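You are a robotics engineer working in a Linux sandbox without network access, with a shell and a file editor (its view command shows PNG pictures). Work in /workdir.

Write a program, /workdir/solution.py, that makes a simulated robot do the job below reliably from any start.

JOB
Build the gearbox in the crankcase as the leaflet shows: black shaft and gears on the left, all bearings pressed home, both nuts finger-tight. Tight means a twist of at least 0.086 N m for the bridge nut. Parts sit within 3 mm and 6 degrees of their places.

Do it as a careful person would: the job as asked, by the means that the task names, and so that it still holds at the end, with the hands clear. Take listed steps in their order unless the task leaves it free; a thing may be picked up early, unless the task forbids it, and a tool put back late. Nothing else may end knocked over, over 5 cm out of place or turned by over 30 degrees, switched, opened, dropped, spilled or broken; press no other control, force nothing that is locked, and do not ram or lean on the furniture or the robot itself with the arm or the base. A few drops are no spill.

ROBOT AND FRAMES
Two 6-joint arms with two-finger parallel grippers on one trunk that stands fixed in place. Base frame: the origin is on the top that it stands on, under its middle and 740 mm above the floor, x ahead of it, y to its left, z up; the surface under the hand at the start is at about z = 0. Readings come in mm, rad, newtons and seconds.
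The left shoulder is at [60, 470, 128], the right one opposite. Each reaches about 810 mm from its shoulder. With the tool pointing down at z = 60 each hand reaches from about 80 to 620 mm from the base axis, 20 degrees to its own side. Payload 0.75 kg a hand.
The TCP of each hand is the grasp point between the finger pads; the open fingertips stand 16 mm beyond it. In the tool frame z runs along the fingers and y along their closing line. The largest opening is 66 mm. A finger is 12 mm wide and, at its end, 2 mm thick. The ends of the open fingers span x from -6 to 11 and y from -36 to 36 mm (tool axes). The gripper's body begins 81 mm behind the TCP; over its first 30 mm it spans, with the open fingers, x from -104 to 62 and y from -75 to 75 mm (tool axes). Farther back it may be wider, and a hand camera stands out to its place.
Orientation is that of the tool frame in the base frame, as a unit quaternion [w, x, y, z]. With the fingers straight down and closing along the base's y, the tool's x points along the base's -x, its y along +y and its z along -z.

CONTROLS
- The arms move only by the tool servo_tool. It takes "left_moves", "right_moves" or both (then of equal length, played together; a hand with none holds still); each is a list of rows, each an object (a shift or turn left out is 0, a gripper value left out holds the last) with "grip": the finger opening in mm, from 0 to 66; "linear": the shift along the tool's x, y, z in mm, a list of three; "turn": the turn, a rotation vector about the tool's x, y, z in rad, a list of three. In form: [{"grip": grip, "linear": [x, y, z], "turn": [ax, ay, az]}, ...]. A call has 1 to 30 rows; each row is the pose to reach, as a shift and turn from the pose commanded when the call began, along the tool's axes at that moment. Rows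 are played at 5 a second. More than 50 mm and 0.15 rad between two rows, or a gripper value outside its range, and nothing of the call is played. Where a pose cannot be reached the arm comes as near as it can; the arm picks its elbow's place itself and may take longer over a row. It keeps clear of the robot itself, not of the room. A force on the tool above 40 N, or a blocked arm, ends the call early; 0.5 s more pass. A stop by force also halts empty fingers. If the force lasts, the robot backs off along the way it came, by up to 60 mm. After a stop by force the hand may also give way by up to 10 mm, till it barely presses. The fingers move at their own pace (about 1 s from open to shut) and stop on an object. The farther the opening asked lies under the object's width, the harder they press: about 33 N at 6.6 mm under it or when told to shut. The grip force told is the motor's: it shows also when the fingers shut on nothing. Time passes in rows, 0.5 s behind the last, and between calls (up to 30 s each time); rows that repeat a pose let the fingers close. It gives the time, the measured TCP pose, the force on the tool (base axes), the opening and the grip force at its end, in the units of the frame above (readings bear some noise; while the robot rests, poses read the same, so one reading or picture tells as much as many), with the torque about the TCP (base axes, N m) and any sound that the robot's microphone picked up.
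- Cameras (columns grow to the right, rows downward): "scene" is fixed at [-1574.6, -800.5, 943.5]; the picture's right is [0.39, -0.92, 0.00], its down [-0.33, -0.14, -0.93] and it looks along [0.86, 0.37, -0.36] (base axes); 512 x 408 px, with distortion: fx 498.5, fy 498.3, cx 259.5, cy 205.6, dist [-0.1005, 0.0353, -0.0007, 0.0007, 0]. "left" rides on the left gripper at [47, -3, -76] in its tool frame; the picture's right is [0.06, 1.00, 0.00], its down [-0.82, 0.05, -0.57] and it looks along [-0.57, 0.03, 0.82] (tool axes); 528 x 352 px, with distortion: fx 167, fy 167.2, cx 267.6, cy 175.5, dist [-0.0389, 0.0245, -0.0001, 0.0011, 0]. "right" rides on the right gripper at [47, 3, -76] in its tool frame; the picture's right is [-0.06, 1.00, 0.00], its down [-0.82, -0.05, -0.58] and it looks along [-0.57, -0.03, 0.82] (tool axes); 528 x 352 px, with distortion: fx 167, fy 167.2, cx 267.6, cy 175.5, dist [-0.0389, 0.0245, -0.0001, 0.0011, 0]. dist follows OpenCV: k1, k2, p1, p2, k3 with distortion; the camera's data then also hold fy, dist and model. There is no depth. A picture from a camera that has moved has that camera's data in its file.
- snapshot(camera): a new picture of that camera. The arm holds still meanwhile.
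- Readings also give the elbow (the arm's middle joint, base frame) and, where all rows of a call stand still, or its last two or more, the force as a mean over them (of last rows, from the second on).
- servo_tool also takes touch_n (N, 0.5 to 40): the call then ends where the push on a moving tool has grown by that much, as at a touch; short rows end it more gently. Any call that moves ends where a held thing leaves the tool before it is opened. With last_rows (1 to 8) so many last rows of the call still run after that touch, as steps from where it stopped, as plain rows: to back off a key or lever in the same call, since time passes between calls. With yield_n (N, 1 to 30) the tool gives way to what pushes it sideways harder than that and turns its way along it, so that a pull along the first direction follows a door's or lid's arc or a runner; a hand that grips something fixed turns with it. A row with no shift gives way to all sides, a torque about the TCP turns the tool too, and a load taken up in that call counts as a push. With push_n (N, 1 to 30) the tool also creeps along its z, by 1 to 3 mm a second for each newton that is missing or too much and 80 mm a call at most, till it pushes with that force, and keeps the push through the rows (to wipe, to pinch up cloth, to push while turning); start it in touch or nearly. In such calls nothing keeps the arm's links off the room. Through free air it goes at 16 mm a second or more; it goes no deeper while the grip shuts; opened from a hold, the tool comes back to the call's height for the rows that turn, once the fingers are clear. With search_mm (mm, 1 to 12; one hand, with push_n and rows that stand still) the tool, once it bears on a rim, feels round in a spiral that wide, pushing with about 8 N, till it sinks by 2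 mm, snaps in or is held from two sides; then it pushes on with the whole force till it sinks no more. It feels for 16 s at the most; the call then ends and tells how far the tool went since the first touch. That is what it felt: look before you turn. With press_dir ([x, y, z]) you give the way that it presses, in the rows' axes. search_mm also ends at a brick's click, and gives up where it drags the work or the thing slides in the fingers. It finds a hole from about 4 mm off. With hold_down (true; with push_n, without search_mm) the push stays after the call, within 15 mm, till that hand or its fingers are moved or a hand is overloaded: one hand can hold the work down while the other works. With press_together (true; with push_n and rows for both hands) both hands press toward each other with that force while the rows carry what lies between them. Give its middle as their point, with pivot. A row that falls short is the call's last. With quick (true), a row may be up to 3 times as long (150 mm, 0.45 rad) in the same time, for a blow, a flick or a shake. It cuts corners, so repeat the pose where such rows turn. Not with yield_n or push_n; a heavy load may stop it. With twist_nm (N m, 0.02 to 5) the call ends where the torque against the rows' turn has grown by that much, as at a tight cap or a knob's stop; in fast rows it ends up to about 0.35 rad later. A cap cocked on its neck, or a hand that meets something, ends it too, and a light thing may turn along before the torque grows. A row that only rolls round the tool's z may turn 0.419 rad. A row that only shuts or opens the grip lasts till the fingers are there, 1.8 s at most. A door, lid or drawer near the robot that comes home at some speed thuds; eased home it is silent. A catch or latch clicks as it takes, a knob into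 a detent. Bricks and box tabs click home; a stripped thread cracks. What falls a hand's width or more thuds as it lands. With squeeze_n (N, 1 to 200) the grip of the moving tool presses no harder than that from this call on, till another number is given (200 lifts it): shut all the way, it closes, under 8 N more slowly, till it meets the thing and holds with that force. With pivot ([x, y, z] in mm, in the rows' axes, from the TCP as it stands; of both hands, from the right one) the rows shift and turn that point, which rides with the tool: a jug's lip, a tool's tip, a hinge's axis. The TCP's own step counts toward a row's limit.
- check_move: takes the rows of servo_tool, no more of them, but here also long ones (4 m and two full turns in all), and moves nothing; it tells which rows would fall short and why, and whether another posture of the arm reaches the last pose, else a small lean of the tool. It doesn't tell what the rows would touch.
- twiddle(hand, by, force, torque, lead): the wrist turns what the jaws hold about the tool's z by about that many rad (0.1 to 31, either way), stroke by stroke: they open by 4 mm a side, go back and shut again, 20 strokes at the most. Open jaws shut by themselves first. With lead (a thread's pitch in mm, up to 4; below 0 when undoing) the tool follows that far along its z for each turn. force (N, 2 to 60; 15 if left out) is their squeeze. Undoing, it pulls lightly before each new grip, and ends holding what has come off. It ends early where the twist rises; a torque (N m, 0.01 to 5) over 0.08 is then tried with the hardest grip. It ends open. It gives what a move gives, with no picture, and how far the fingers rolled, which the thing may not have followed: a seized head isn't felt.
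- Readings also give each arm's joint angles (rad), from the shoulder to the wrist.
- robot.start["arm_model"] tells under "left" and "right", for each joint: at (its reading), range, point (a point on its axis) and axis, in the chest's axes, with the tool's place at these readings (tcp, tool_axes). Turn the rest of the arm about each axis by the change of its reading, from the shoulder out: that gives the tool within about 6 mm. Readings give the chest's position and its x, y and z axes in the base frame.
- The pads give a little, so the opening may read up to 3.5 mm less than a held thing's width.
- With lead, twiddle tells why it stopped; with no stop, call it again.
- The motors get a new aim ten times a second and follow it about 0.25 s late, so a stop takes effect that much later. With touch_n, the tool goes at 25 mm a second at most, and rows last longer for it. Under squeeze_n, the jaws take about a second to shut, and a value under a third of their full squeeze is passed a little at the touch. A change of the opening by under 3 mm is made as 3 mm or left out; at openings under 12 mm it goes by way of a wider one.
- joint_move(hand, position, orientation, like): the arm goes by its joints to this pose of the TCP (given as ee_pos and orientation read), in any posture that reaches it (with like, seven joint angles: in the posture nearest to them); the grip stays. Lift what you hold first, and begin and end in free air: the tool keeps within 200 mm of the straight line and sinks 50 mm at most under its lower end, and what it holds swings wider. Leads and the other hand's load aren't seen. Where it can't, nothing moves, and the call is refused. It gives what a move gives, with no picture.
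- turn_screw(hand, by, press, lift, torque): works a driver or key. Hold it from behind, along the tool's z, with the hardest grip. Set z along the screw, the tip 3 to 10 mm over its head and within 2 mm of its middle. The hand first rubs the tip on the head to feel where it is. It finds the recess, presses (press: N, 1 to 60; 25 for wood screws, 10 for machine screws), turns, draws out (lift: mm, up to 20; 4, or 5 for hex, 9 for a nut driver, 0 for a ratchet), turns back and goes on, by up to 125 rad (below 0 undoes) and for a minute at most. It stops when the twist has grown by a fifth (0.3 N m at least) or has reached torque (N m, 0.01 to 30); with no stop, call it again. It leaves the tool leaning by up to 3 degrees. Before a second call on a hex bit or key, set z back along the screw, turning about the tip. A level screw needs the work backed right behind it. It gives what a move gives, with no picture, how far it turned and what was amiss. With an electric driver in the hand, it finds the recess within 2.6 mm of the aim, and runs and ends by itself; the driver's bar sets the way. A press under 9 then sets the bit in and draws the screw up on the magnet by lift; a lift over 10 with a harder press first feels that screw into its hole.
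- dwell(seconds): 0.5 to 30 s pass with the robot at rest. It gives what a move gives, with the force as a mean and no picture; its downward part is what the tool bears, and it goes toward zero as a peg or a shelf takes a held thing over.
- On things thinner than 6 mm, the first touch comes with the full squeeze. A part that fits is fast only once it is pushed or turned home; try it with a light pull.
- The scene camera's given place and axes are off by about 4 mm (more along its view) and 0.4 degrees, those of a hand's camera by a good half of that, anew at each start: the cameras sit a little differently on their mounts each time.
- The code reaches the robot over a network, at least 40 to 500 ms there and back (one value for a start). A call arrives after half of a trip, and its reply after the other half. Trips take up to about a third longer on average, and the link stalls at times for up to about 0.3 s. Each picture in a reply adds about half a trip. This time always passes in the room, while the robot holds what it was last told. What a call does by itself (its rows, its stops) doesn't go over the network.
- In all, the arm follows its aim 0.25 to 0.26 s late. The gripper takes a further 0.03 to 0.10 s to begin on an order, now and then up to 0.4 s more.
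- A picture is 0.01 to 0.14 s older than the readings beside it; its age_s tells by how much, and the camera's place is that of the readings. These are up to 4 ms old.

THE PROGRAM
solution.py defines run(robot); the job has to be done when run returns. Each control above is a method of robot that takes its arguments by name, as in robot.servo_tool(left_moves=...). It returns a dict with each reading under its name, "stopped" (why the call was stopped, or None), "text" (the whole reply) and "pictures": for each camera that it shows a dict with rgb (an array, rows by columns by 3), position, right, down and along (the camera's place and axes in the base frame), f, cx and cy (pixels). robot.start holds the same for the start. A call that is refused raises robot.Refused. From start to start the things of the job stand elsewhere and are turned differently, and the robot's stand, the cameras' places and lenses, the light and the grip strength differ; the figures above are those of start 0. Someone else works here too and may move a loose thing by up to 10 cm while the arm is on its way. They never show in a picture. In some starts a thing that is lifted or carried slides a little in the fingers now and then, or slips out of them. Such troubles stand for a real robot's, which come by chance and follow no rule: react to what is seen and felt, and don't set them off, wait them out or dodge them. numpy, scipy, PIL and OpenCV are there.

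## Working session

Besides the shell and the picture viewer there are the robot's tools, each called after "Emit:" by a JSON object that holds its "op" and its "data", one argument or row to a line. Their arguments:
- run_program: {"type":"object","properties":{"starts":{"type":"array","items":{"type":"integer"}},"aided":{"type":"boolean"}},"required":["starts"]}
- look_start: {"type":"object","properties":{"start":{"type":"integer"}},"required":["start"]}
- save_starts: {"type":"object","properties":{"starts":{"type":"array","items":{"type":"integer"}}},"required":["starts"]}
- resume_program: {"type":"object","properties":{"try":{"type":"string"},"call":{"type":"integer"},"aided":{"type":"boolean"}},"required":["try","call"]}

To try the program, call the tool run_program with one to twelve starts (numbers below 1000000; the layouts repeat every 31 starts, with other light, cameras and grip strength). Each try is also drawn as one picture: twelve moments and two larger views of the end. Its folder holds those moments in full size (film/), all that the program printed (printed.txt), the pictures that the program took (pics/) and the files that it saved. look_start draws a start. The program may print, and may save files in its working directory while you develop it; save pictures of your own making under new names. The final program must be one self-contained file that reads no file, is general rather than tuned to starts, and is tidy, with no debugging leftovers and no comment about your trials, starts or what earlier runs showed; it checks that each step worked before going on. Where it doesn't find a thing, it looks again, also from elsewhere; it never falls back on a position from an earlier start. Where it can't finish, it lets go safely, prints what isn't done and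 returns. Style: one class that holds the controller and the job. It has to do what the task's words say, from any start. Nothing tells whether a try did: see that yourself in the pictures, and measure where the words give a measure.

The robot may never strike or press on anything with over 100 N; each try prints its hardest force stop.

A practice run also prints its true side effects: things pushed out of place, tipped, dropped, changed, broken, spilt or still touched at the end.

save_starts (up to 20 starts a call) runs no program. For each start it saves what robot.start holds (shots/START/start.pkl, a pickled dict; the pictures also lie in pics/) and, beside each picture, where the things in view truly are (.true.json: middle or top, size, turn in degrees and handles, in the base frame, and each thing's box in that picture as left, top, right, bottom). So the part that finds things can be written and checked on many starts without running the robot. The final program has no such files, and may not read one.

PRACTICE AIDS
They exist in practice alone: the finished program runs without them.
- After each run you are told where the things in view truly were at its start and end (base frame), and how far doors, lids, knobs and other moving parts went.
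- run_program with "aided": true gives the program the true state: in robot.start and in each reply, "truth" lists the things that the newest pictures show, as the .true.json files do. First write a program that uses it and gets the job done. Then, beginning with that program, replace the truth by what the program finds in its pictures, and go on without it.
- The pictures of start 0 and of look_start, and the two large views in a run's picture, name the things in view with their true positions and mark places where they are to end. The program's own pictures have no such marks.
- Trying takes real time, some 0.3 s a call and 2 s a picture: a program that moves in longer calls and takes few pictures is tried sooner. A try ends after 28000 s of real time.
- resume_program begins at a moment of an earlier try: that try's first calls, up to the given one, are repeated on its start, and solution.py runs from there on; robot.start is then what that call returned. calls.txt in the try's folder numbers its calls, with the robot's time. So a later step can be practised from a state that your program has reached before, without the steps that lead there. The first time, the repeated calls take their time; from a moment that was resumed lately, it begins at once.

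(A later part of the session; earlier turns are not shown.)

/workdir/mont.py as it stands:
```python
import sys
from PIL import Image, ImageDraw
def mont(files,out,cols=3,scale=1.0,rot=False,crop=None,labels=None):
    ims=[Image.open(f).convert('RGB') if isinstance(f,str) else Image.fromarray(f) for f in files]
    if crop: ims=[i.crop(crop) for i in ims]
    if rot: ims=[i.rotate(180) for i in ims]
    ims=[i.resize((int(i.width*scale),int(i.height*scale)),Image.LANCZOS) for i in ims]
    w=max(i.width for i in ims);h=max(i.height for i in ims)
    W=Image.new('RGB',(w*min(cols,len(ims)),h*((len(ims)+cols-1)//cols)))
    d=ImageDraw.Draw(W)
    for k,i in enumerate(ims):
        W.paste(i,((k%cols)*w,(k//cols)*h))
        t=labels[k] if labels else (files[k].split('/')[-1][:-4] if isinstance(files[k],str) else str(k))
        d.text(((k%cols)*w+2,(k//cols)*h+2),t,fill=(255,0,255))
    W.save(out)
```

```bash
cd /workdir; cat src/40_motion.py src/45_routes.py src/50_survey.py
```

```text
class Gearbox:
    """The controller of the two arms, and the job."""

    def __init__(self, robot):
        self.robot = robot
        self.arms = [self.new_arm(side) for side in ("left", "right")]
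        self.case, self.leaflet = None, 490.0
        self.things, self.fitted, self.sightings = [], [], []
        self.note(robot.start)
        for arm in self.arms:
            arm.command = arm.angles.copy()
            arm.mount = invert(chain(arm, arm.angles)[0]) @ camera_of(robot.start["pictures"][arm.side])

    # Moving.

    def new_arm(self, side):
        model, chest = self.robot.start["arm_model"][side], np.round(self.robot.start["chest position"])
        points = np.array(model["point"])[JOINTS] + chest
        return Record(side=side, sign=1 if side == "left" else -1, axes=unit(np.array(model["axis"])[JOINTS]),
                      points=points, zero=np.array(model["at"])[JOINTS], limits=np.array(model["range"])[JOINTS],
                      tool=pose(model["tcp"] + chest, square(model["tool_axes"])), shoulder=points[1],
                      calibration=np.zeros(len(CALIBRATION_SPREAD)), held=None, load=None, parked=False, tip=TIP * Z)

    def note(self, reply):
        """Takes over a reply's readings; the tool's pose gives steadier angles than the joints' own."""
        for arm in self.arms:
            w, x, y, z = reply[arm.side + "_orientation"]
            tool = pose(reply[arm.side + "_ee_pos"], Rotation.from_quat([x, y, z, w]).as_matrix())
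            angles = np.array(reply[arm.side + "_joint angles"])[JOINTS]
            solved = solve_chain(arm, tool, angles)
            arm.angles = angles if solved is None else solved
            arm.width = reply[arm.side + "_gripper_width"]
            arm.force = np.array(reply[arm.side + "_wrist_force"])

    def call(self, control, **arguments):
        self.reply = getattr(self.robot, control)(**arguments)
        self.note(self.reply)
        return self.reply["stopped"]

    def play(self, arm, waypoints, grip=None, rest=1, stride=45.0, **options):
        """Commands the arm through these joint angles; gives the reason if it was stopped."""
        path, arm.slacks = [arm.command], []
        for goal in waypoints:
            path += list(np.linspace(path[-1], goal, rows_between(arm, path[-1], goal, stride) + 1)[1:])
        path = path[1:] or path
        for first in range(0, len(path), 20):
            chunk = path[first:first + 20] + [path[-1]] * (rest if first + 20 >= len(path) else 0)
            origin = invert(chain(arm, arm.command)[0])
            steps = [origin @ chain(arm, angles)[0] for angles in chunk]
            rows = [{"linear": step[:3, 3].tolist(), "turn": turn_vector(step[:3, :3]).tolist()} for step in steps]
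            if grip is not None:
                rows = [dict(row, grip=float(grip)) for row in rows]
            stopped = self.call("servo_tool", **{arm.side + "_moves": rows}, **options)
            arm.command = chunk[-1]
            if stopped:
                arm.command = arm.angles.copy()
                return stopped
        return None

    def shift(self, arm, goal, force=(0, 0, 0), via=(), **options):
        """Moves to the goal, each joint being commanded past it by its friction and by what the force takes."""
        angles, start = joint_angles(arm, goal), via[-1] if len(via) else arm.angles
        tool, axes, points = chain(arm, angles)
        load = twists(axes, points, tool[:3, 3])[:3].T @ force / STIFFNESS
        ahead = angles + load - start
        lead = np.sign(ahead) * DEAD_BAND * (np.abs(ahead) > STILL)
        return self.play(arm, [*via, start + lead, angles + load + lead], **options)

    def steer(self, arm, goal, via=(), **options):
        """A move in free air, after which the way that each joint went tells where its command lies."""
        start = via[-1] if len(via) else arm.angles
        stopped = self.shift(arm, goal, via=via, **options)
        if not stopped and np.linalg.norm(arm.force * (.5, .5, 1)) > CONTACT:
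            return "blocked"
        if not stopped:
            moved = arm.angles - start
            arm.command = arm.angles + np.where(np.abs(moved) > 2 * STILL, np.sign(moved) * DEAD_BAND,
                                                np.clip(arm.command - arm.angles, -DEAD_BAND, DEAD_BAND))
        return stopped

    def lower(self, arm, goal, *heights, **options):
        """Comes down to these heights over the goal, step by step, and gives how far it is off the last.

        No joint turns back, so that its slack stays the same and the scatter of the steps averages out.
        The waist would lose a small turn in its friction; the wrist makes that instead."""
        for height in heights:
            stop = shifted(goal, Z * height)
            angles = joint_angles(arm, stop)
            if arm.slacks and abs(angles[0] - arm.angles[0]) < 2 * DEAD_BAND[0]:
                tool, axes, points = chain(arm, angles + arm.calibration[5:11])
                slopes = twists(axes, points, carry(tool, arm.tip)) * np.array([1, 1, 1, 20, 20, 20])[:, None]
                angles += np.r_[1, np.linalg.lstsq(slopes[:, 1:], -slopes[:, 0], rcond=None)[0]] * (arm.angles[0] - angles[0])
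                slacks = arm.slacks
                command = np.r_[arm.command[0], (angles + np.mean(slacks[-4:], 0))[1:]]
                self.play(arm, [command], **{"stride": 10, **options})
                arm.slacks = slacks + [arm.command - arm.angles]
            else:
                self.steer(arm, stop, **{"stride": 15, **options})
                arm.slacks = [arm.command - arm.angles]
        return carry(self.tool(arm), arm.tip) - carry(stop, arm.tip)

    # Keeping clear.

    def solids(self, skip=None, hollow=False):
        """What stands on the bench, as far as it is known; hollow leaves out the crankcase's body."""
        found = [solid(pose(600 * Z), 50, 600)]
        for arm in self.arms:
            foot = arm.shoulder * (1, 1, 0)
            found += [solid(pose(foot + 75 * Z), 115, 75), solid(pose(foot + 190 * Z), 85, 190)]
        if self.case is not None:
            card = pose((self.leaflet, self.case[1, 3], 0), turn(Y * LEAFLET_LEAN))
            found.append(solid(card @ pose((5, 0, 310)), 5, 310, 0, 450))
            for side in (STUD_Y, -STUD_Y):
                found += [solid(self.case @ pose((0, side, top)), radius, top) for radius, top in ((10, PILLAR_Z), (4, STUD_Z))]
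            if not hollow:
                found += [solid(self.case @ pose((-4, 0, RIM_Z)), 20, RIM_Z, 85, 175),
                          solid(self.case @ pose((106, 44, RIM_Z)), 20, RIM_Z, 78, 96),
                          solid(self.case @ pose((0, 0, 12)), 2, 12, 146, 226)]
        for thing in self.things + self.fitted:
            if thing is not skip and not any(thing is arm.load for arm in self.arms):
                found += solids_of(PARTS[thing.name], thing.frame)
        return np.array(found)

    def shape(self, arm, width):
        """Balls that fill the hand and its load, in the tool's frame."""
        if arm.load is None:
            return hand_balls(width)
        return np.r_[hand_balls(width), carry_balls(arm.held, balls_of(PARTS[arm.load.name]))]

    def raised(self, arm, angles, height):
        """The joint angles with the hand and its load over that height, drawn in if need be."""
        tool = true_tool(arm, angles)
        balls = carry_balls(tool, self.shape(arm, arm.width))
        rise = max(0, height - (balls[:, 2] - balls[:, 3]).min())
        inward = unit((arm.shoulder - tool[:3, 3]) * (1, 1, 0))
        for drawn in range(0, 200, 20):
            found = joint_angles(arm, shifted(tool, Z * rise + inward * drawn))
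            if found is not None:
                return found
        return angles

    def home(self, arm):
        return tool_pose(arm.shoulder * (1, 1, 0) + (270, -40 * arm.sign, 265), 0)

    def travel(self, arm, goal, grip=None):
        """Goes to a pose in free air by the lowest route that keeps clear of everything; tells whether it did."""
        angles = joint_angles(arm, goal)
        if angles is None:
            return False
        for other in self.arms:
            if other is not arm and not other.parked:
                self.park(other)
        solids, shape = np.r_[self.solids(), [solid(pose(), 3000, 100)]], self.shape(arm, max(arm.width, grip or 0))

        def gap(posture):
            return clearance(arm_balls(arm, posture, shape), solids)

        def spare(via):
            """How far the route keeps off, beyond the margin; next to its ends the margin is less."""
            stops = [arm.angles, *via, angles]
            path = np.vstack([np.linspace(a, b, 2 + rows_between(arm, a, b, 18)) for a, b in zip(stops, stops[1:])])
            return min(gap(posture) for posture in path) - min(MARGIN, gap(stops[0]) - 2, gap(angles) - 2)

        routes = [[]]
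        for height in ROUTE_HEIGHTS:
            up, over = self.raised(arm, arm.angles, height), self.raised(arm, angles, height)
            routes += [[up], [over], [up, over]]
        routes.append([up, joint_angles(arm, self.home(arm)), over])
        via = next((route for route in routes if spare(route) > 0), None)
        arm.parked = False
        stops = [stop for stop in (max(routes, key=spare) if via is None else via) for _ in range(2)]
        return not self.steer(arm, goal, via=stops, rest=3, grip=grip)

    def park(self, arm):
        arm.parked = True
        self.travel(arm, self.home(arm))
        arm.parked = True

    # Looking and calibrating.

    def look(self, arm):
        """A new picture of the arm's camera, with where that camera truly is."""
        picture = self.robot.snapshot(camera=arm.side)["pictures"][arm.side]
        angles = solve_chain(arm, camera_of(picture) @ invert(arm.mount), arm.angles)
        if angles is not None:
            arm.angles = angles
        lens = Record(focal=np.array([picture["f"], picture["fy"]]), centre=np.array([picture["cx"], picture["cy"]]),
                      distortion=picture["dist"])
        rgb = np.asarray(picture["rgb"], np.float32)
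        view = Record(arm=arm, angles=arm.angles, width=arm.width, camera=true_camera(arm, arm.angles)[0], lens=lens, rgb=rgb,
                      colours=against_bench(rgb))
        view.clear = clear_of_fingers(view)
        return view

    def look_from(self, arm, position, yaw, lean=0.0, roll=0.0):
        goal = tool_pose(position, yaw, lean) @ pose(axes=turn(X * roll))
        return self.look(arm) if self.travel(arm, goal) else None

    def record(self, view, marks, rays):
        """Keeps rays to bolt holes (by number) or parts for the calibration, and fits it anew."""
        if marks:
            self.sightings.append(Record(arm=view.arm, angles=view.angles, marks=marks, rays=np.array(rays)))
            self.calibrate()
            view.camera = true_camera(view.arm, view.angles)[0]

    def calibrate(self):
        """Fits both arms' errors and the places of the crankcase and the parts to all the sightings."""
        size = len(CALIBRATION_SPREAD)
        parts = {id(mark): mark for seen in self.sightings for mark in seen.marks if isinstance(mark, Record)}
        columns = {key: 2 * size + 3 + 2 * index for index, key in enumerate(parts)}
        spread = np.r_[CALIBRATION_SPREAD, CALIBRATION_SPREAD, np.full(3 + 2 * len(parts), 1e3)]
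        for scale in (8, 2, .8, .8):
            normal, pull = np.diag(spread ** -2), np.zeros(len(spread))
            pull[:2 * size] = -np.concatenate([arm.calibration for arm in self.arms]) / spread[:2 * size] ** 2
            holes = bolt_holes(self.case)
            for seen in self.sightings:
                camera, slopes = true_camera(seen.arm, seen.angles)
                points = np.array([mark.frame[:3, 3] if id(mark) in parts else holes[mark] for mark in seen.marks])
                rays = seen.rays @ camera[:3, :3].T
                hits = camera[:3, 3] + rays * ((points[:, 2] - camera[2, 3]) / rays[:, 2])[:, None]
                doubt = np.linalg.norm(hits - camera[:3, 3], axis=1) / -rays[:, 2] / 900 + .15
                weights = robust(np.linalg.norm(points - hits, axis=1), scale * doubt / .4) / doubt
                for axis in (0, 1):
                    rows, first = np.zeros((len(points), len(spread))), 0 if seen.arm is self.arms[0] else size
                    rows[:, first:first + size] = plane_slopes(camera, hits, np.eye(3)[[axis] * len(hits)]) @ slopes
                    for row, mark, point in zip(rows, seen.marks, points):
                        if id(mark) in parts:
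                            row[columns[id(mark)] + axis] = -1
                        else:
                            row[2 * size + axis] = -1
                            row[2 * size + 2] = -np.cross(Z, point - self.case[:3, 3])[axis]
                    rows *= weights[:, None]
                    normal += rows.T @ rows
                    pull += rows.T @ ((points - hits)[:, axis] * weights)
            change = np.linalg.solve(normal, pull)
            for index, arm in enumerate(self.arms):
                arm.calibration = arm.calibration + change[index * size:(index + 1) * size]
            x, y, yaw = change[2 * size:2 * size + 3]
            self.case = nudged(self.case, np.array([x, y, 0, 0, 0, yaw]))
            for key, part in parts.items():
                part.frame = shifted(part.frame, np.r_[change[columns[key]:columns[key] + 2], 0])

    def sight_case(self, view):
        """Records the bolt holes that show in the view; gives their number."""
        if self.case is not None and sum(seen.arm is view.arm for seen in self.sightings) >= 3:
            rays = track_bolt_holes(view, self.case, 8)
        else:
            centre = np.r_[CASE_AHEAD, view.camera[1, 3], 0] if self.case is None else self.case[:3, 3]
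            match = match_bolt_holes(view, centre, 230)
            if match is None:
                return 0
            rays = match[1]
            if self.case is None:
                self.case = match[0]
        self.record(view, list(rays), list(rays.values()))
        return len(rays)

    def sight_parts(self, view):
        """Enters the ringed parts that show in the view into the list, and records them."""
        marks, rays = [], []
        below = view.camera[:3, 3] * (1, 1, 0)
        for name, score, top in round_parts_in(view, below, min(300, 1.2 * view.camera[2, 3])):
            ring = PARTS[name].ring and fit_ring(view, PARTS[name].ring, pose(top), [3, 3, .1, .002, .002])
            if ring is None:
                continue
            known = [part for part in self.things if part.name == name and np.linalg.norm(part.frame[:3, 3] - top) < 25]
            if not known:
                self.things.append(Record(name=name, frame=pose(ring[:3, 3] * (1, 1, 0) + Z * PARTS[name].height)))
            marks.append(known[0] if known else self.things[-1])
            rays.append(rays_to(view, ring[:3, 3]))
        self.record(view, marks, rays)

    def find_case(self, arm):
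        """Scans along the bench till the crankcase's holes show."""
        first = (200, 110, 20) if self.case is None else (max(0, self.case[1, 3] * arm.sign + 90),)
        for side in (*first, 160, 60, -20, 250):
            for ahead, yaw, lean in ((290, -1.3, .2), (240, -.6, .25), (330, -2.1, .15)):
                view = self.look_from(arm, (ahead, arm.sign * side, 175), arm.sign * yaw, lean + max(0, 70 - side) / 250)
                if view and self.sight_case(view):
                    return True
        return False

    def survey(self, arm):
        """Looks at the crankcase and over the arm's half of the bench, with the wrist turned all ways."""
        if not self.find_case(arm):
            raise Failure("the crankcase was not found")
        middle = max(self.case[1, 3] * arm.sign, 10)
        stands = [(290, middle + 70, -1.5, .1, 0), (330, middle + 60, -2.6, 0, -.15), (260, middle + 40, -.6, .15, .1),
                  (250, middle + 20, .4, 0, .15), (330, middle + 110, -1.9, .3, -.1), (220, middle + 100, -1.0, -.1, -.15),
                  (200, 130, -2.9, .1, 0), (190, 260, -2.6, .1, .1), (290, 280, -.9, -.1, 0), (390, 260, .5, .1, -.1),
                  (420, 330, -.4, .2, .1), (400, 420, 1.5, 0, -.1), (320, 440, 2.4, .15, .1), (300, 400, -1.7, .1, -.1)]
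        for ahead, side, yaw, lean, roll in stands:
            view = self.look_from(arm, (ahead, arm.sign * side, 170), arm.sign * yaw, lean, arm.sign * roll)
            if view:
                self.sight_case(view)
                self.sight_parts(view)
        self.park(arm)
```

```bash
cd /workdir; cat src/55_planning.py src/60_handling.py ex.py devrun.py build.py vw.py solution.py
```

```text
    # Choosing the arm and its grip.

    def best_grip(self, arm, kind, frame, lean, rise, solids):
        """The cost and the yaw of the best way to hold a part in this place and up to rise over it."""
        hand, best = hand_balls(opening(kind)), (np.inf, None)
        for yaw in heading(frame) + np.arange(0, 2 * np.pi - .01, np.pi if kind.length else np.pi / 12):
            goal = grip_pose(frame, yaw, lean, kind.depth)
            gap = clearance(np.vstack([carry_balls(shifted(goal, Z * up), hand) for up in np.arange(0, rise, 15)]), solids)
            cost = 20 / (gap + .5) if gap > 0 else np.inf
            if cost < best[0]:
                low, high = (joint_angles(arm, shifted(goal, Z * up)) for up in (0, rise))
                if low is not None and high is not None:
                    best = min(best, (cost + strain(arm, high), yaw), key=lambda entry: entry[0])
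        return best

    def fittings(self, name, site):
        """The ways to put a part in its place, cheapest first."""
        solids, found = self.solids(hollow=True), []
        for arm in self.arms:
            for lean in site.leans:
                cost, yaw = self.best_grip(arm, PARTS[name], site.frame, lean, site.rise, solids)
                if yaw is not None:
                    found.append(Record(arm=arm, lean=lean, yaw=yaw, cost=2 * cost + 8 * (lean - .1) ** 2))
        return sorted(found, key=lambda way: way.cost)

    def best_pick(self, thing, frame, ways):
        """Of the ways to set a thing down, the one that is best with picking it up in that place: cost, yaw, way."""
        solids, best = self.solids(thing), (np.inf, None, None)
        for way in ways:
            if way.cost < best[0]:
                cost, yaw = self.best_grip(way.arm, PARTS[thing.name], frame, way.lean, HOVER, solids)
                best = min(best, (cost + way.cost, yaw, way), key=lambda entry: entry[0])
        return best

    def free_spots(self, thing, arms):
        """Places on the bench with room for a thing, those that suit both arms first."""
        kind, solids, found = PARTS[thing.name], self.solids(thing), []
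        balls = balls_of(kind)
        for point in grid((270, 0, kind.height), 420, 30).reshape(-1, 3):
            reaches = [np.linalg.norm((point - arm.shoulder)[:2]) for arm in arms]
            for yaw in (np.pi / 2, 1.2, 1.94) if kind.length else (0,):
                frame = pose(point, turn(Z * yaw))
                if 100 < point[0] < 450 and 230 < min(reaches) and max(reaches) < 600:
                    gap = clearance(carry_balls(frame, balls), solids)
                    if gap > 12:
                        found.append((max(reaches) + 2500 / min(gap, 60), frame))
        return [frame for _, frame in sorted(found, key=lambda entry: entry[0])]

    def relay(self, thing, ways):
        """Brings a thing to a free spot from which it can be fitted in one of these ways."""
        kind, solids = PARTS[thing.name], self.solids(thing)
        lifts = [Record(arm=arm, lean=lean, cost=8 * (lean - .1) ** 2) for arm in self.arms for lean in RELAY_LEANS]
        _, yaw, lift = self.best_pick(thing, thing.frame, lifts)
        if lift is None:
            raise Failure(f"the {thing.name} is out of reach")
        options = []
        for spot in self.free_spots(thing, (lift.arm, ways[0].arm))[:15]:
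            cost, down = self.best_grip(lift.arm, kind, spot, lift.lean, HOVER, solids)
            options.append((cost + self.best_pick(thing, spot, ways[:3])[0], down, spot))
        cost, down, spot = min(options, key=lambda option: option[0], default=(np.inf, None, None))
        if cost == np.inf:
            raise Failure(f"there is no room to hand over the {thing.name}")
        self.take(lift.arm, thing, yaw, lift.lean)
        self.put_down(lift.arm, spot, down)

    def fetch(self, name, site):
        """Takes a part of this name into the hand that is to fit it; gives the way to fit it."""
        ways = self.fittings(name, site)
        if not ways:
            raise Failure(f"the place of the {name} is out of reach")
        thing = self.find(name)
        cost, yaw, way = self.best_pick(thing, thing.frame, ways)
        if cost > ways[0].cost + RELAY_COST:
            self.relay(thing, ways)
            cost, yaw, way = self.best_pick(thing, thing.frame, ways)
        self.take(way.arm, thing, yaw, way.lean)
        return way

    # Picking up and carrying.

    def tool(self, arm):
        return true_tool(arm, arm.angles)

    def take(self, arm, thing, yaw, lean):
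        """Picks up a thing that is about where the list has it."""
        kind = PARTS[thing.name]

        def goal(rise):
            return shifted(grip_pose(thing.frame, yaw, lean, kind.depth), Z * rise)

        if not self.travel(arm, goal(max(HOVER, kind.depth + 15)), grip=opening(kind)):
            raise Failure(f"the way to the {thing.name} is blocked")
        if not self.locate(self.look(arm), thing):
            raise Failure(f"the {thing.name} is not where it was")
        self.settle(arm, goal(kind.depth + 4), within=1.2)
        self.settle(arm, goal(0), within=.7)
        self.play(arm, [], grip=0, rest=3)
        if abs(arm.width + 1.5 - kind.width) > 3:
            raise Failure(f"the {thing.name} was missed")
        arm.load, arm.held = thing, invert(self.tool(arm)) @ thing.frame
        self.steer(arm, shifted(self.tool(arm), Z * HOVER), stride=12)

    def carrying(self, arm, frame, yaw):
        """The tool's pose, about at this yaw, that holds its load upright in the frame's place."""
        axis = DOWN @ arm.held[:3, 2]
        upright = turn(unit(np.cross(axis, Z) + 1e-9) * np.arccos(min(1, axis[2]))) @ DOWN
        tool = pose(axes=turn(Z * yaw) @ upright)
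        if PARTS[arm.load.name].length:
            tool = pose(axes=turn(Z * wrap(heading(frame) - heading(tool @ arm.held), np.pi))) @ tool
        return shifted(tool, frame[:3, 3] - (tool @ arm.held)[:3, 3])

    def let_go(self, arm, width=None):
        thing = arm.load
        thing.frame = self.tool(arm) @ arm.held
        self.play(arm, [], grip=width or opening(PARTS[thing.name]), rest=2)
        arm.load = arm.held = None

    def put_down(self, arm, frame, yaw):
        """Sets the load down on the bench."""
        thing = arm.load
        self.travel(arm, self.carrying(arm, shifted(frame, Z * HOVER), yaw))
        self.measure_load(arm, self.look(arm))
        self.shift(arm, self.carrying(arm, shifted(frame, -Z), yaw), stride=12)
        self.let_go(arm)
        thing.frame = pose(np.r_[thing.frame[:2, 3], frame[2, 3]], turn(Z * heading(thing.frame)))
        self.steer(arm, shifted(self.tool(arm), Z * HOVER))

    def sight_site(self, arm):
        """Looks at the bolt holes from where the hand is: the view, and the move that puts the arm's model right."""
        view = self.look(arm)
        rays, believed = track_bolt_holes(view, self.case, 4), view.camera
        if len(rays) >= 2:
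            view.camera, _ = refine_camera(view, np.array(list(rays.values())), bolt_holes(self.case)[list(rays)],
                                           [1] * 3 + [.003] * 3)
        return view, view.camera @ invert(believed)
"""experiment helpers"""
from devrun import *
from gearbox import *
np.set_printoptions(precision=1)
TN={'large bearing':'large bearing','small bearing':'small bearing','spacer':'brass spacer','white gear':'white ringed silver gear','sprocket':'front sprocket','nut':'bridge nut','bridge':'bearing bridge','main shaft':'main shaft','output shaft':'output shaft'}
for c in('red','yellow','blue'):
    for b in('silver','black'): TN[f'{c} {b} gear']=f'{c} ringed {b} gear'
def T(a): return true_tool(a,a.angles)
def truth(job,name):
    return [(t['centre'],t.get('tilt'),t['foot_top_z'],t.get('yaw')) for t in (job.robot.truth or []) if name in t['name']]
def last(job): return ' | '.join(l for l in job.reply['text'].split('\n') if not l.startswith(('t:','left_','right_','chest','head',' t:')) and 'joints allow' not in l)
def tomine(job,xy0=(276.2,-150.1)):
    return lambda x,y,z:carry(job.case,(x-xy0[0],y-xy0[1],z))
def named(job,name): return [t for t in job.things if t.name==name and not getattr(t,'done',0)]
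class Dev(Gearbox):
    def locate(s,view,thing):
        k=PARTS[thing.name]
        if k.ring:
            r=fit_ring(view,k.ring,thing.frame,[3,3,.1,.002,.002])
            if r is None: return False
            log(s.robot.n,'located',thing.name,r[:3,3]-thing.frame[:3,3]); thing.frame=pose(np.r_[r[:2,3],thing.frame[2,3]])
        return True
    def find(s,name): return [t for t in s.things if t.name==name][0]
    def measure_load(s,a,v):
        k=PARTS[a.load.name]; tool=v.camera@invert(true_mount(a))
        if not k.ring: return
        r=fit_ring(v,k.ring,tool@a.held,[2,2,2,.05,.05]); h=invert(tool)@r
        log(s.robot.n,'held',a.held[:3,3],h[:3,3],np.degrees(turn_vector(a.held[:3,:3].T@h[:3,:3]))); a.held=h
    def take(s,arm,thing,yaw,lean):
        log(s.robot.n,'TAKE',arm.side,thing.name,thing.frame[:3,3],'yaw %.2f lean %.2f'%(wrap(yaw),lean)); Gearbox.take(s,arm,thing,yaw,lean)
    def done(s,thing,frame):
        s.things=[t for t in s.things if t is not thing]; thing.frame=frame; s.fitted.append(thing)
    def press(s,a,goal,forces):
        s.settle(a,shifted(goal,2*Z),within=.6)
        for F in forces:
            st=s.shift(a,goal,force=-F*Z,stride=5,rest=3); log(s.robot.n,'press',F,a.force,difference(T(a),goal)[:3],np.degrees(difference(T(a),goal)[3:]),last(s))
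            if st or 'snap' in s.reply['text']: break
        s.shift(a,shifted(goal,8*Z),stride=10); log(s.robot.n,'off',a.force,difference(T(a),goal)[:3])
def old14(robot):
    job=load(Dev,robot,'/workdir/runs/008_start14/state_0084.pkl'); job.things=job.parts; job.leaflet=487; job.fitted=[]
    for p in job.things: p.frame=pose(p.top)
    for a in job.arms: a.load=None; a.parked=True; a.tip=TIP*Z; a.slacks=[]
    m=tomine(job); y=heading(job.case)
    job.things+=[Record(name='main shaft',frame=pose(m(458,136,83.5))),Record(name='output shaft',frame=pose(m(406,35,104))),Record(name='board',frame=pose(m(406,70,16),turn(Z*(np.radians(90)+y)))),
      Record(name='bridge',frame=pose(m(157,-640,10),turn(Z*(np.radians(161)+y)))),Record(name='sprocket',frame=pose(m(407,-417,12))),Record(name='nut',frame=pose(m(385,-333,10)))]
    return job
"""dev wrapper: logs every call, pickles state for resume."""
import numpy as np, pickle, time, os, json, traceback
np.set_printoptions(linewidth=200,suppress=True,precision=2)
LOG=open('log.txt','w')
def log(*a): print(*a,file=LOG,flush=True)
class Proxy:
    def __init__(s,robot,n=0): s._r=robot; s.start=robot.start; s.Refused=robot.Refused; s.n=n; s.texts=open('texts.txt','w'); s.t=0; s.truth=robot.start.get('truth')
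    def __getattr__(s,name):
        f=getattr(s._r,name)
        def g(**kw):
            s.n+=1
            try: r=f(**kw)
            except s.Refused as e:
                log(s.n,'REFUSED',name,e); raise
            s.t=r.get('t',s.t)
            if r.get('truth'): s.truth=r['truth']
            print('###',s.n,name,{k:(len(v) if k.endswith('moves') else v) for k,v in kw.items()},'\n',r['text'],file=s.texts,flush=True)
            if r.get('stopped'): log(s.n,'STOPPED',name,r['stopped'])
            return r
        return g
def save(job,tag=''):
    d={k:v for k,v in job.__dict__.items() if k not in('robot','reply')}
    pickle.dump((job.robot.n,d),open(f'state_{job.robot.n:04d}.pkl','wb')); log(job.robot.n,'STATE',tag,'t=%.0f'%job.robot.t)
def load(cls,robot,path):
    n,d=pickle.load(open(path,'rb')); job=cls.__new__(cls); job.__dict__.update(d); job.robot=Proxy(robot,n); return job
def keep_views(job):
    """store every view (small) for offline work"""
    os.makedirs('views',exist_ok=True); cls=type(job); look=cls.look
    def look2(s,arm):
        v=look(s,arm)
        pickle.dump(dict(n=s.robot.n,side=arm.side,angles=v.angles,camera=v.camera,lens=v.lens,rgb=v.rgb.astype(np.uint8),width=arm.width,arm=arm,others=[a.angles for a in s.arms],case=s.case,truth=s.robot.truth),open(f'views/{s.robot.n:04d}.pkl','wb'))
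        return v
    cls.look=look2
import glob
open('/workdir/gearbox.py','w').write(''.join(open(f).read() for f in sorted(glob.glob('/workdir/src/*.py'))))
import pickle,glob,numpy as np,cv2
from gearbox import *
from mont import mont
np.set_printoptions(linewidth=200,suppress=True,precision=2)
def getv(f):
    d=pickle.load(open(f,'rb')); v=Record(**d); v.img=v.rgb; v.rgb=v.rgb.astype(np.float32); v.colours=against_bench(v.rgb); v.clear=clear_of_fingers(v); return v
def views(run,lo=0,hi=9999): return [getv(f) for f in sorted(glob.glob(f'/workdir/runs/{run}/views/*.pkl')) if lo<=int(f[-8:-4])<=hi]
def show(vs,cols=3,scale=1,crop=None,out='/workdir/v/a.png'): mont([v.img for v in vs],out,cols=cols,scale=scale,rot=True,crop=crop,labels=[str(v.n) for v in vs])
if __name__=='__main__':
    import sys
    a=sys.argv; vs=views(a[1],int(a[2]),int(a[3])); mode=a[4] if len(a)>4 else ''
    if mode=='z': show(vs,cols=4,scale=1.9,crop=(165,60,365,250))
    elif mode=='s': show(vs,cols=4,scale=.72)
    else: show(vs)
    print([v.n for v in vs])
def fixed(v,spread=(1,1,1,.003,.003,.003)):
    rays=track_bolt_holes(v,v.case,4)
    if len(rays)>=2: v.camera,miss=refine_camera(v,np.array(list(rays.values())),bolt_holes(v.case)[list(rays)],list(spread))
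    return len(rays)
import sys; sys.path.insert(0,'/workdir')
from ex import *
def run(robot):
    job=old14(robot); L,R=job.arms; rng=np.random.default_rng(1); A=[]
    for k in range(24):
        a=R if k<12 else L; r=[330,420,500,540][k%4]; az=rng.uniform(-.1,.4)*-a.sign
        lean=[0,.1,.15,.3][k%4]; p=a.shoulder*(1,1,0)+(r*np.cos(az),r*np.sin(az),0)
        goal=tool_pose(p+Z*(rng.uniform(120,130) if a is L or r>400 else rng.uniform(50,130)),az+rng.uniform(-.5,.5),lean)
        if not job.travel(a,shifted(goal,32*Z)): log('no',k); continue
        E=np.array([job.lower(a,goal,h) for h in (20,13,7,2,-5)]); A.append(E)
        rad=E[:,:2]@(np.cos(az),np.sin(az)); tan=E[:,:2]@(-np.sin(az),np.cos(az))
        log(a.side[0],r,'rad',rad,'tan',tan,'z',E[:,2],'tilt',np.degrees(difference(T(a),goal)[3:]),len(a.slacks))
    log(np.sqrt(np.mean(np.square(A),0)).T*10)
```

```bash
cd /workdir; ls runs | tail -8; cat runs/027_start14/log.txt | cut -c1-220
```

```text
020_start10
021_start10
022_start14
023_start14
024_start14
025_start14
026_start14
027_start14
r 330 rad [-0.5 -0.3  0.3  0.6  0.7] tan [0.3 0.4 0.4 0.7 0.2] z [-0.4  0.1 -0.  -0.6 -0.1] tilt [-0.2 -0.3  0.2] 5
r 420 rad [ 0.9  0.  -0.2  0.3  0.5] tan [-1.3 -0.6 -0.8 -0.4 -0.6] z [ 1.2 -0.6  0.4  0.4  0.3] tilt [ 0.3  0.1 -0. ] 5
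r 500 rad [-0.4 -0.1  0.1  0.4  0.5] tan [-0.   0.2  0.3  0.5  0.2] z [ 0.5 -1.8  0.8  0.1 -0. ] tilt [-0.4  0.  -0.3] 5
r 540 rad [ 0.3  0.5 -0.1 -0.5 -0.2] tan [ 3.5 -1.5 -1.6  0.7  0.9] z [ 2.  -0.6 -0.1 -1.  -0.5] tilt [ 0.5 -0.1  0.1] 4
r 330 rad [-0.2  0.3  0.1  0.3  0.4] tan [ 0.4  0.2  0.  -0.   0.1] z [-1.4 -0.9  0.4 -0.5 -0.2] tilt [-0.2  0.1  0.1] 5
r 420 rad [ 0.8 -0.9 -0.5  0.7 -0. ] tan [-1.1 -0.3  0.4  0.2  0.3] z [ 1.4  0.1  0.1  0.1 -0.2] tilt [ 0.1 -0.3  0.1] 3
r 500 rad [ 1.   0.8 -0.1  0.1 -0.2] tan [1.2 1.4 0.3 0.5 0.3] z [ 1.1  0.5 -0.2 -1.2 -0.2] tilt [-0.3  0.   0.2] 5
r 540 rad [0.  0.3 0.2 0.2 1.3] tan [ 0.2  0.1 -0.   0.1  0.1] z [0.6 2.  4.1 4.6 9.9] tilt [ 0.4 -1.1  0.1] 5
r 330 rad [-0.6  0.9  0.5 -0.1  0.3] tan [-0.8  0.2  0.1  0.   0. ] z [-0.5  1.2  0.3 -0.2  0.8] tilt [0.2 0.1 0.1] 5
r 420 rad [ 0.2  0.4  0.4  0.6 -0.3] tan [1.5 0.4 0.4 0.4 0.1] z [ 0.3  0.7  0.5  0.5 -0.1] tilt [-0.2 -0.1 -0.1] 5
r 500 rad [ 1.  -0.8 -1.2  0.6  0.5] tan [-1.7 -0.4  0.7 -0.  -0.1] z [ 1.6 -3.7 -2.8 -0.5  3. ] tilt [-0.4 -0.3 -0.3] 3
r 540 rad [ 0.3  0.2 -0.  -0.   0. ] tan [-0.1  0.2 -0.  -0.3 -0.3] z [ 2.7 -0.2 -0.9 -0.4 -0.1] tilt [ 0.   0.2 -0.2] 5
l 330 rad [-0.2  0.7 -0.5  0.8 -0. ] tan [-0.6 -0.2 -0.3 -0.3 -0.2] z [-0.5  0.6 -0.4  1.1  0.4] tilt [-0.1 -0.  -0.1] 5
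l 420 rad [-0.3  0.5  0.3  0.1 -0.1] tan [ 0.2 -0.1  0.   0.1  0.3] z [ 1.4 -0.5 -0.6  0.2 -0. ] tilt [-0.  -0.2  0. ] 5
l 500 rad [ 0.5  0.2  0.7  0.2 -0.1] tan [ 1.7 -0.  -0.7 -0.6 -0.5] z [-0.2 -4.5  0.4  1.7  1.9] tilt [-0.7 -0.2  0.1] 5
l 540 rad [ 0.  -0.4  0.1  0.4 -0.2] tan [ 1.4  0.5  0.   0.1 -0.8] z [ 0.6 -0.3  0.1 -0.7 -0.6] tilt [0.  0.1 0.2] 5
l 330 rad [-0.2 -0.4 -0.5  0.5  0.3] tan [0.3 0.8 0.5 0.9 0.2] z [-1.5 -0.3  0.7 -0.3 -0.4] tilt [-0.3 -0.3  0.2] 5
l 420 rad [ 0.6 -0.4 -0.2 -0.   0.3] tan [ 1.1  1.1 -0.1 -0.3 -0.2] z [ 1.7 -0.2 -0.8 -0.6  0.3] tilt [0.  0.2 0.2] 5
l 500 rad [ 0.4  0.8  0.2  0.3 -0.4] tan [-1.8  0.1  0.1  0.  -0.9] z [-1.2  1.4  1.4  4.2  5.8] tilt [-0.3 -0.7  0.2] 4
l 540 rad [ 0.4 -0.1 -0.2  0.1 -1. ] tan [1.7 0.2 0.1 0.1 0. ] z [ 0.7  0.6  0.2 -0.5 -2.7] tilt [ 0.1 -0.  -0.1] 4
l 330 rad [-1.   0.3  0.3  0.3  0.6] tan [0.2 0.6 0.7 0.9 0.6] z [-0.6  0.3 -0.2 -0.3  0. ] tilt [-0.1  0.   0. ] 5
l 420 rad [-0.8  0.7  0.   0.4  0.2] tan [-0.1 -0.5 -0.6 -0.3 -0.4] z [-0.7  0.6  1.5  0.3 -0.2] tilt [-0.  -0.1  0.1] 5
l 500 rad [-0.   0.2  0.5  0.2 -0.2] tan [-0.  -0.1 -0.1 -0.1 -0.1] z [-1.7  2.7  5.4  4.8  7.4] tilt [-0.  -0.7 -0. ] 5
l 540 rad [-0.5  0.7  0.9  0.5  0.9] tan [ 2.   0.2 -0.6 -0.2  1.4] z [-0.   0.6  1.2  0.3  0.7] tilt [-0.2  0.1  0. ] 1
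[[ 6.6  4.9  4.1  3.9  5.4]
 [12.3  6.2  5.4  4.4  4.6]
 [12.1 15.3 16.1 17.3 29.5]]
```

View /workdir/start0/pics/000_scene.png

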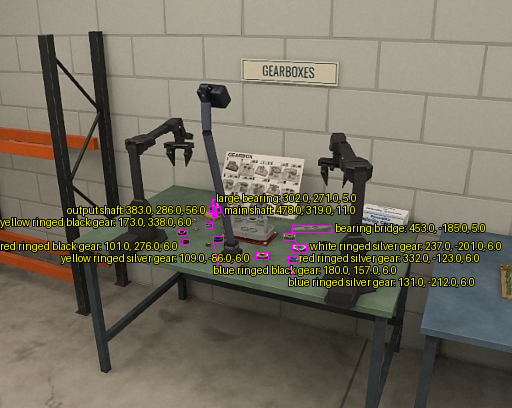

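```bash
cd /workdir; cat rd.py | head -30; grep -n "###" runs/027_start14/texts.txt | wc -l; python3 - <<'E'
import re,numpy as np
np.set_printoptions(precision=1,suppress=True,linewidth=200)
t=open('/workdir/runs/027_start14/texts.txt').read().split('### ')[1:]
print(t[3][:1500])
prev=None
for i,b in enumerate(t):
    side='left' if 'left_moves' in b.split('\n')[0] else 'right'
    g=lambda k:np.array(eval(re.search(side+'_'+k+r': (\[.*?\])',b).group(1)))
    a=g('joint angles')[[0,1,3,4,5,6]]
    if prev is not None and (38<i<56 or 135<i<150): print(i,side[0],g('ee_pos'),g('wrist_force'),(a-prev)*1000)
    prev=a
E
```

```text
import re,numpy as np,pickle
from gearbox import *
np.set_printoptions(precision=2,suppress=True,linewidth=220)
def replies(run,side='left'):
    for b in open(f'/workdir/runs/{run}/texts.txt').read().split('### ')[1:]:
        if side+'_ee_pos' not in b: continue
        g=lambda k:np.array(eval(re.search(k+r': (.*)',b).group(1)))
        w,x,y,z=g(side+'_orientation')
        yield Record(n=int(b.split()[0]),t=float(g('t')),T=pose(g(side+'_ee_pos'),Rotation.from_quat([x,y,z,w]).as_matrix()),F=g(side+'_wrist_force'),M=g(side+'_torque'),q=g(side+'_joint angles')[JOINTS],elbow=g(side+'_elbow'),text=b)
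145
88 servo_tool {'right_moves': 2} 
 t: 213.8
left_ee_pos: [342.8, 476.8, 258.4]
left_orientation: [0.003, -0.014, 1.0, 0.016]
left_wrist_force: [-0.4, 0.6, -0.2]
left_torque: [-0.01, 0.02, -0.01]
left_gripper_width: 66.0
left_grasp_force: 0.1
left_joint angles: [0.0, -0.251, 0.0, 1.74, -0.033, 1.648, 0.023]
left_elbow: [43.0, 469.9, 432.7]
right_ee_pos: [381.5, -418.5, 133.5]
right_orientation: [-0.019, 0.1, 0.995, 0.015]
right_wrist_force: [1.0, -0.3, 2.8]
right_torque: [0.01, 0.15, -0.01]
right_gripper_width: 66.0
right_grasp_force: 0.1
right_joint angles: [0.136, -0.038, 0.0, 1.941, 0.038, 1.271, 0.323]
right_elbow: [107.2, -464.1, 429.9]
right joints allow a turn about the tool's z of: [2.618, -3.316]
chest position: [-0.2, -0.3, 128.2]
chest axes: [[1.0, 0.0, 0.0], [0.0, 1.0, 0.0], [0.0, 0.0, 1.0]]

39 r [ 555.3 -471.1  129.2] [ 1.2 -0.4  1.9] [  0.   0.  21.  -7. -22.   0.]
40 r [ 555.6 -470.9  123.2] [ 1.9 -0.5  2.8] [  0.   5.  12.   0. -14.   0.]
41 r [ 555.2 -471.2  117.2] [ 1.  -0.8  2.9] [  0.   0.  21.   0. -26.   0.]
42 r [ 595.4 -450.4  154.6] [-8.3  0.2 -2.3] [  -3.   54. -190.  123.   31. -293.]
43 r [ 595.5 -451.1  145.5] [9.5 1.4 1.2] [ -2.  -2.  33.   6. -37. -10.]
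44 r [ 595.7 -451.2  139.9] [ 7.1 -0.7  2.4] [ -2.   0.  21.   3. -24.  -2.]
45 r [ 595.6 -451.4  135.9] [ 6.3 -0.1  1.4] [  0.  -2.  17.   2. -21.  -2.]
46 r [ 595.6 -451.3  131.4] [4.6 0.7 1.1] [  0.   0.  16.   2. -17.  -5.]
47 r [ 596.6 -451.3  129.6] [ 1.2 -0.5  2.6] [  0.   0.   5.   1. -13.  -4.]
48 r [ 362.7 -348.7  140.7] [ 0.8 -0.5  2.1] [ 400. -527.  674. -179.  119.  555.]
49 r [ 361.4 -349.6  128. ] [1.1 0.8 3.6] [ -3.  13.  30.   7. -37.   0.]
50 r [ 362.6 -348.2  122.7] [0.  0.6 2.4] [ -2.  14.   3.   5. -14. -14.]
51 r [ 362.3 -348.5  115.8] [1.  0.2 2.6] [  0.   7.  17.   0. -24.   0.]
52 r [ 361.8 -348.8  110.3] [0.4 0.1 2.5] [  0.   3.  14.   0. -19.   0.]
53 r [ 362.2 -348.7  104.3] [0.7 0.5 2.5] [  0.  11.  13.   0. -21.   0.]
54 r [ 475.7 -455.   152. ] [-6.  -0.1 -3.3] [-363.  181. -404.   47.  141. -450.]
55 r [ 475.4 -453.4  142.2] [-0.1 -1.   2.4] [  3.   2.  32.   0. -42. -12.]
136 l [562.5 464.4 136.7] [5.1 0.1 1.3] [  0.   0.  12.   0. -14.   0.]
137 l [562.1 464.3 131.2] [5.3 0.2 1.1] [  2.   0.  20.  -1. -21.   0.]
138 l [561.7 464.3 126.8] [ 1.8 -0.8  1.7] [  0.   0.  14.   0. -18.   0.]
139 l [560.3 263.3 151.5] [-5.6  2.1 -0.9] [ 363.   33. -116.   42.  -61. -347.]
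140 l [562.1 267.5 140. ] [0.8 0.9 1.9] [-14.   4.  35.  14. -41. -17.]
141 l [562.4 265.5 133.6] [ 0.5 -0.6  2.2] [  0.   3.  14.  10. -23.  -2.]
142 l [562.3 264.7 128.1] [-0.5  0.5  1.7] [  0.   7.   7.   7. -11.  -4.]
143 l [562.1 265.2 122.2] [ 1.3 -0.8  3. ] [ -2.   7.   9.   0. -12.   0.]
144 l [563.  266.2 115.7] [ 1.2 -1.2  2.7] [  0.   3.  16.  -9. -21.   2.]
```

```bash
cd /workdir; python3 vw.py 021_start10 71 127; cp v/a.png v/b.png; python3 vw.py 023_start14 164 185
```

```text
[71, 81, 83, 85, 87, 89, 91, 93, 95, 97, 99, 101, 103, 105, 107, 109, 111, 113, 115, 117, 119, 121, 123, 125, 127]
[164, 166, 168, 170, 172, 175, 177, 179, 181, 183, 185]
```

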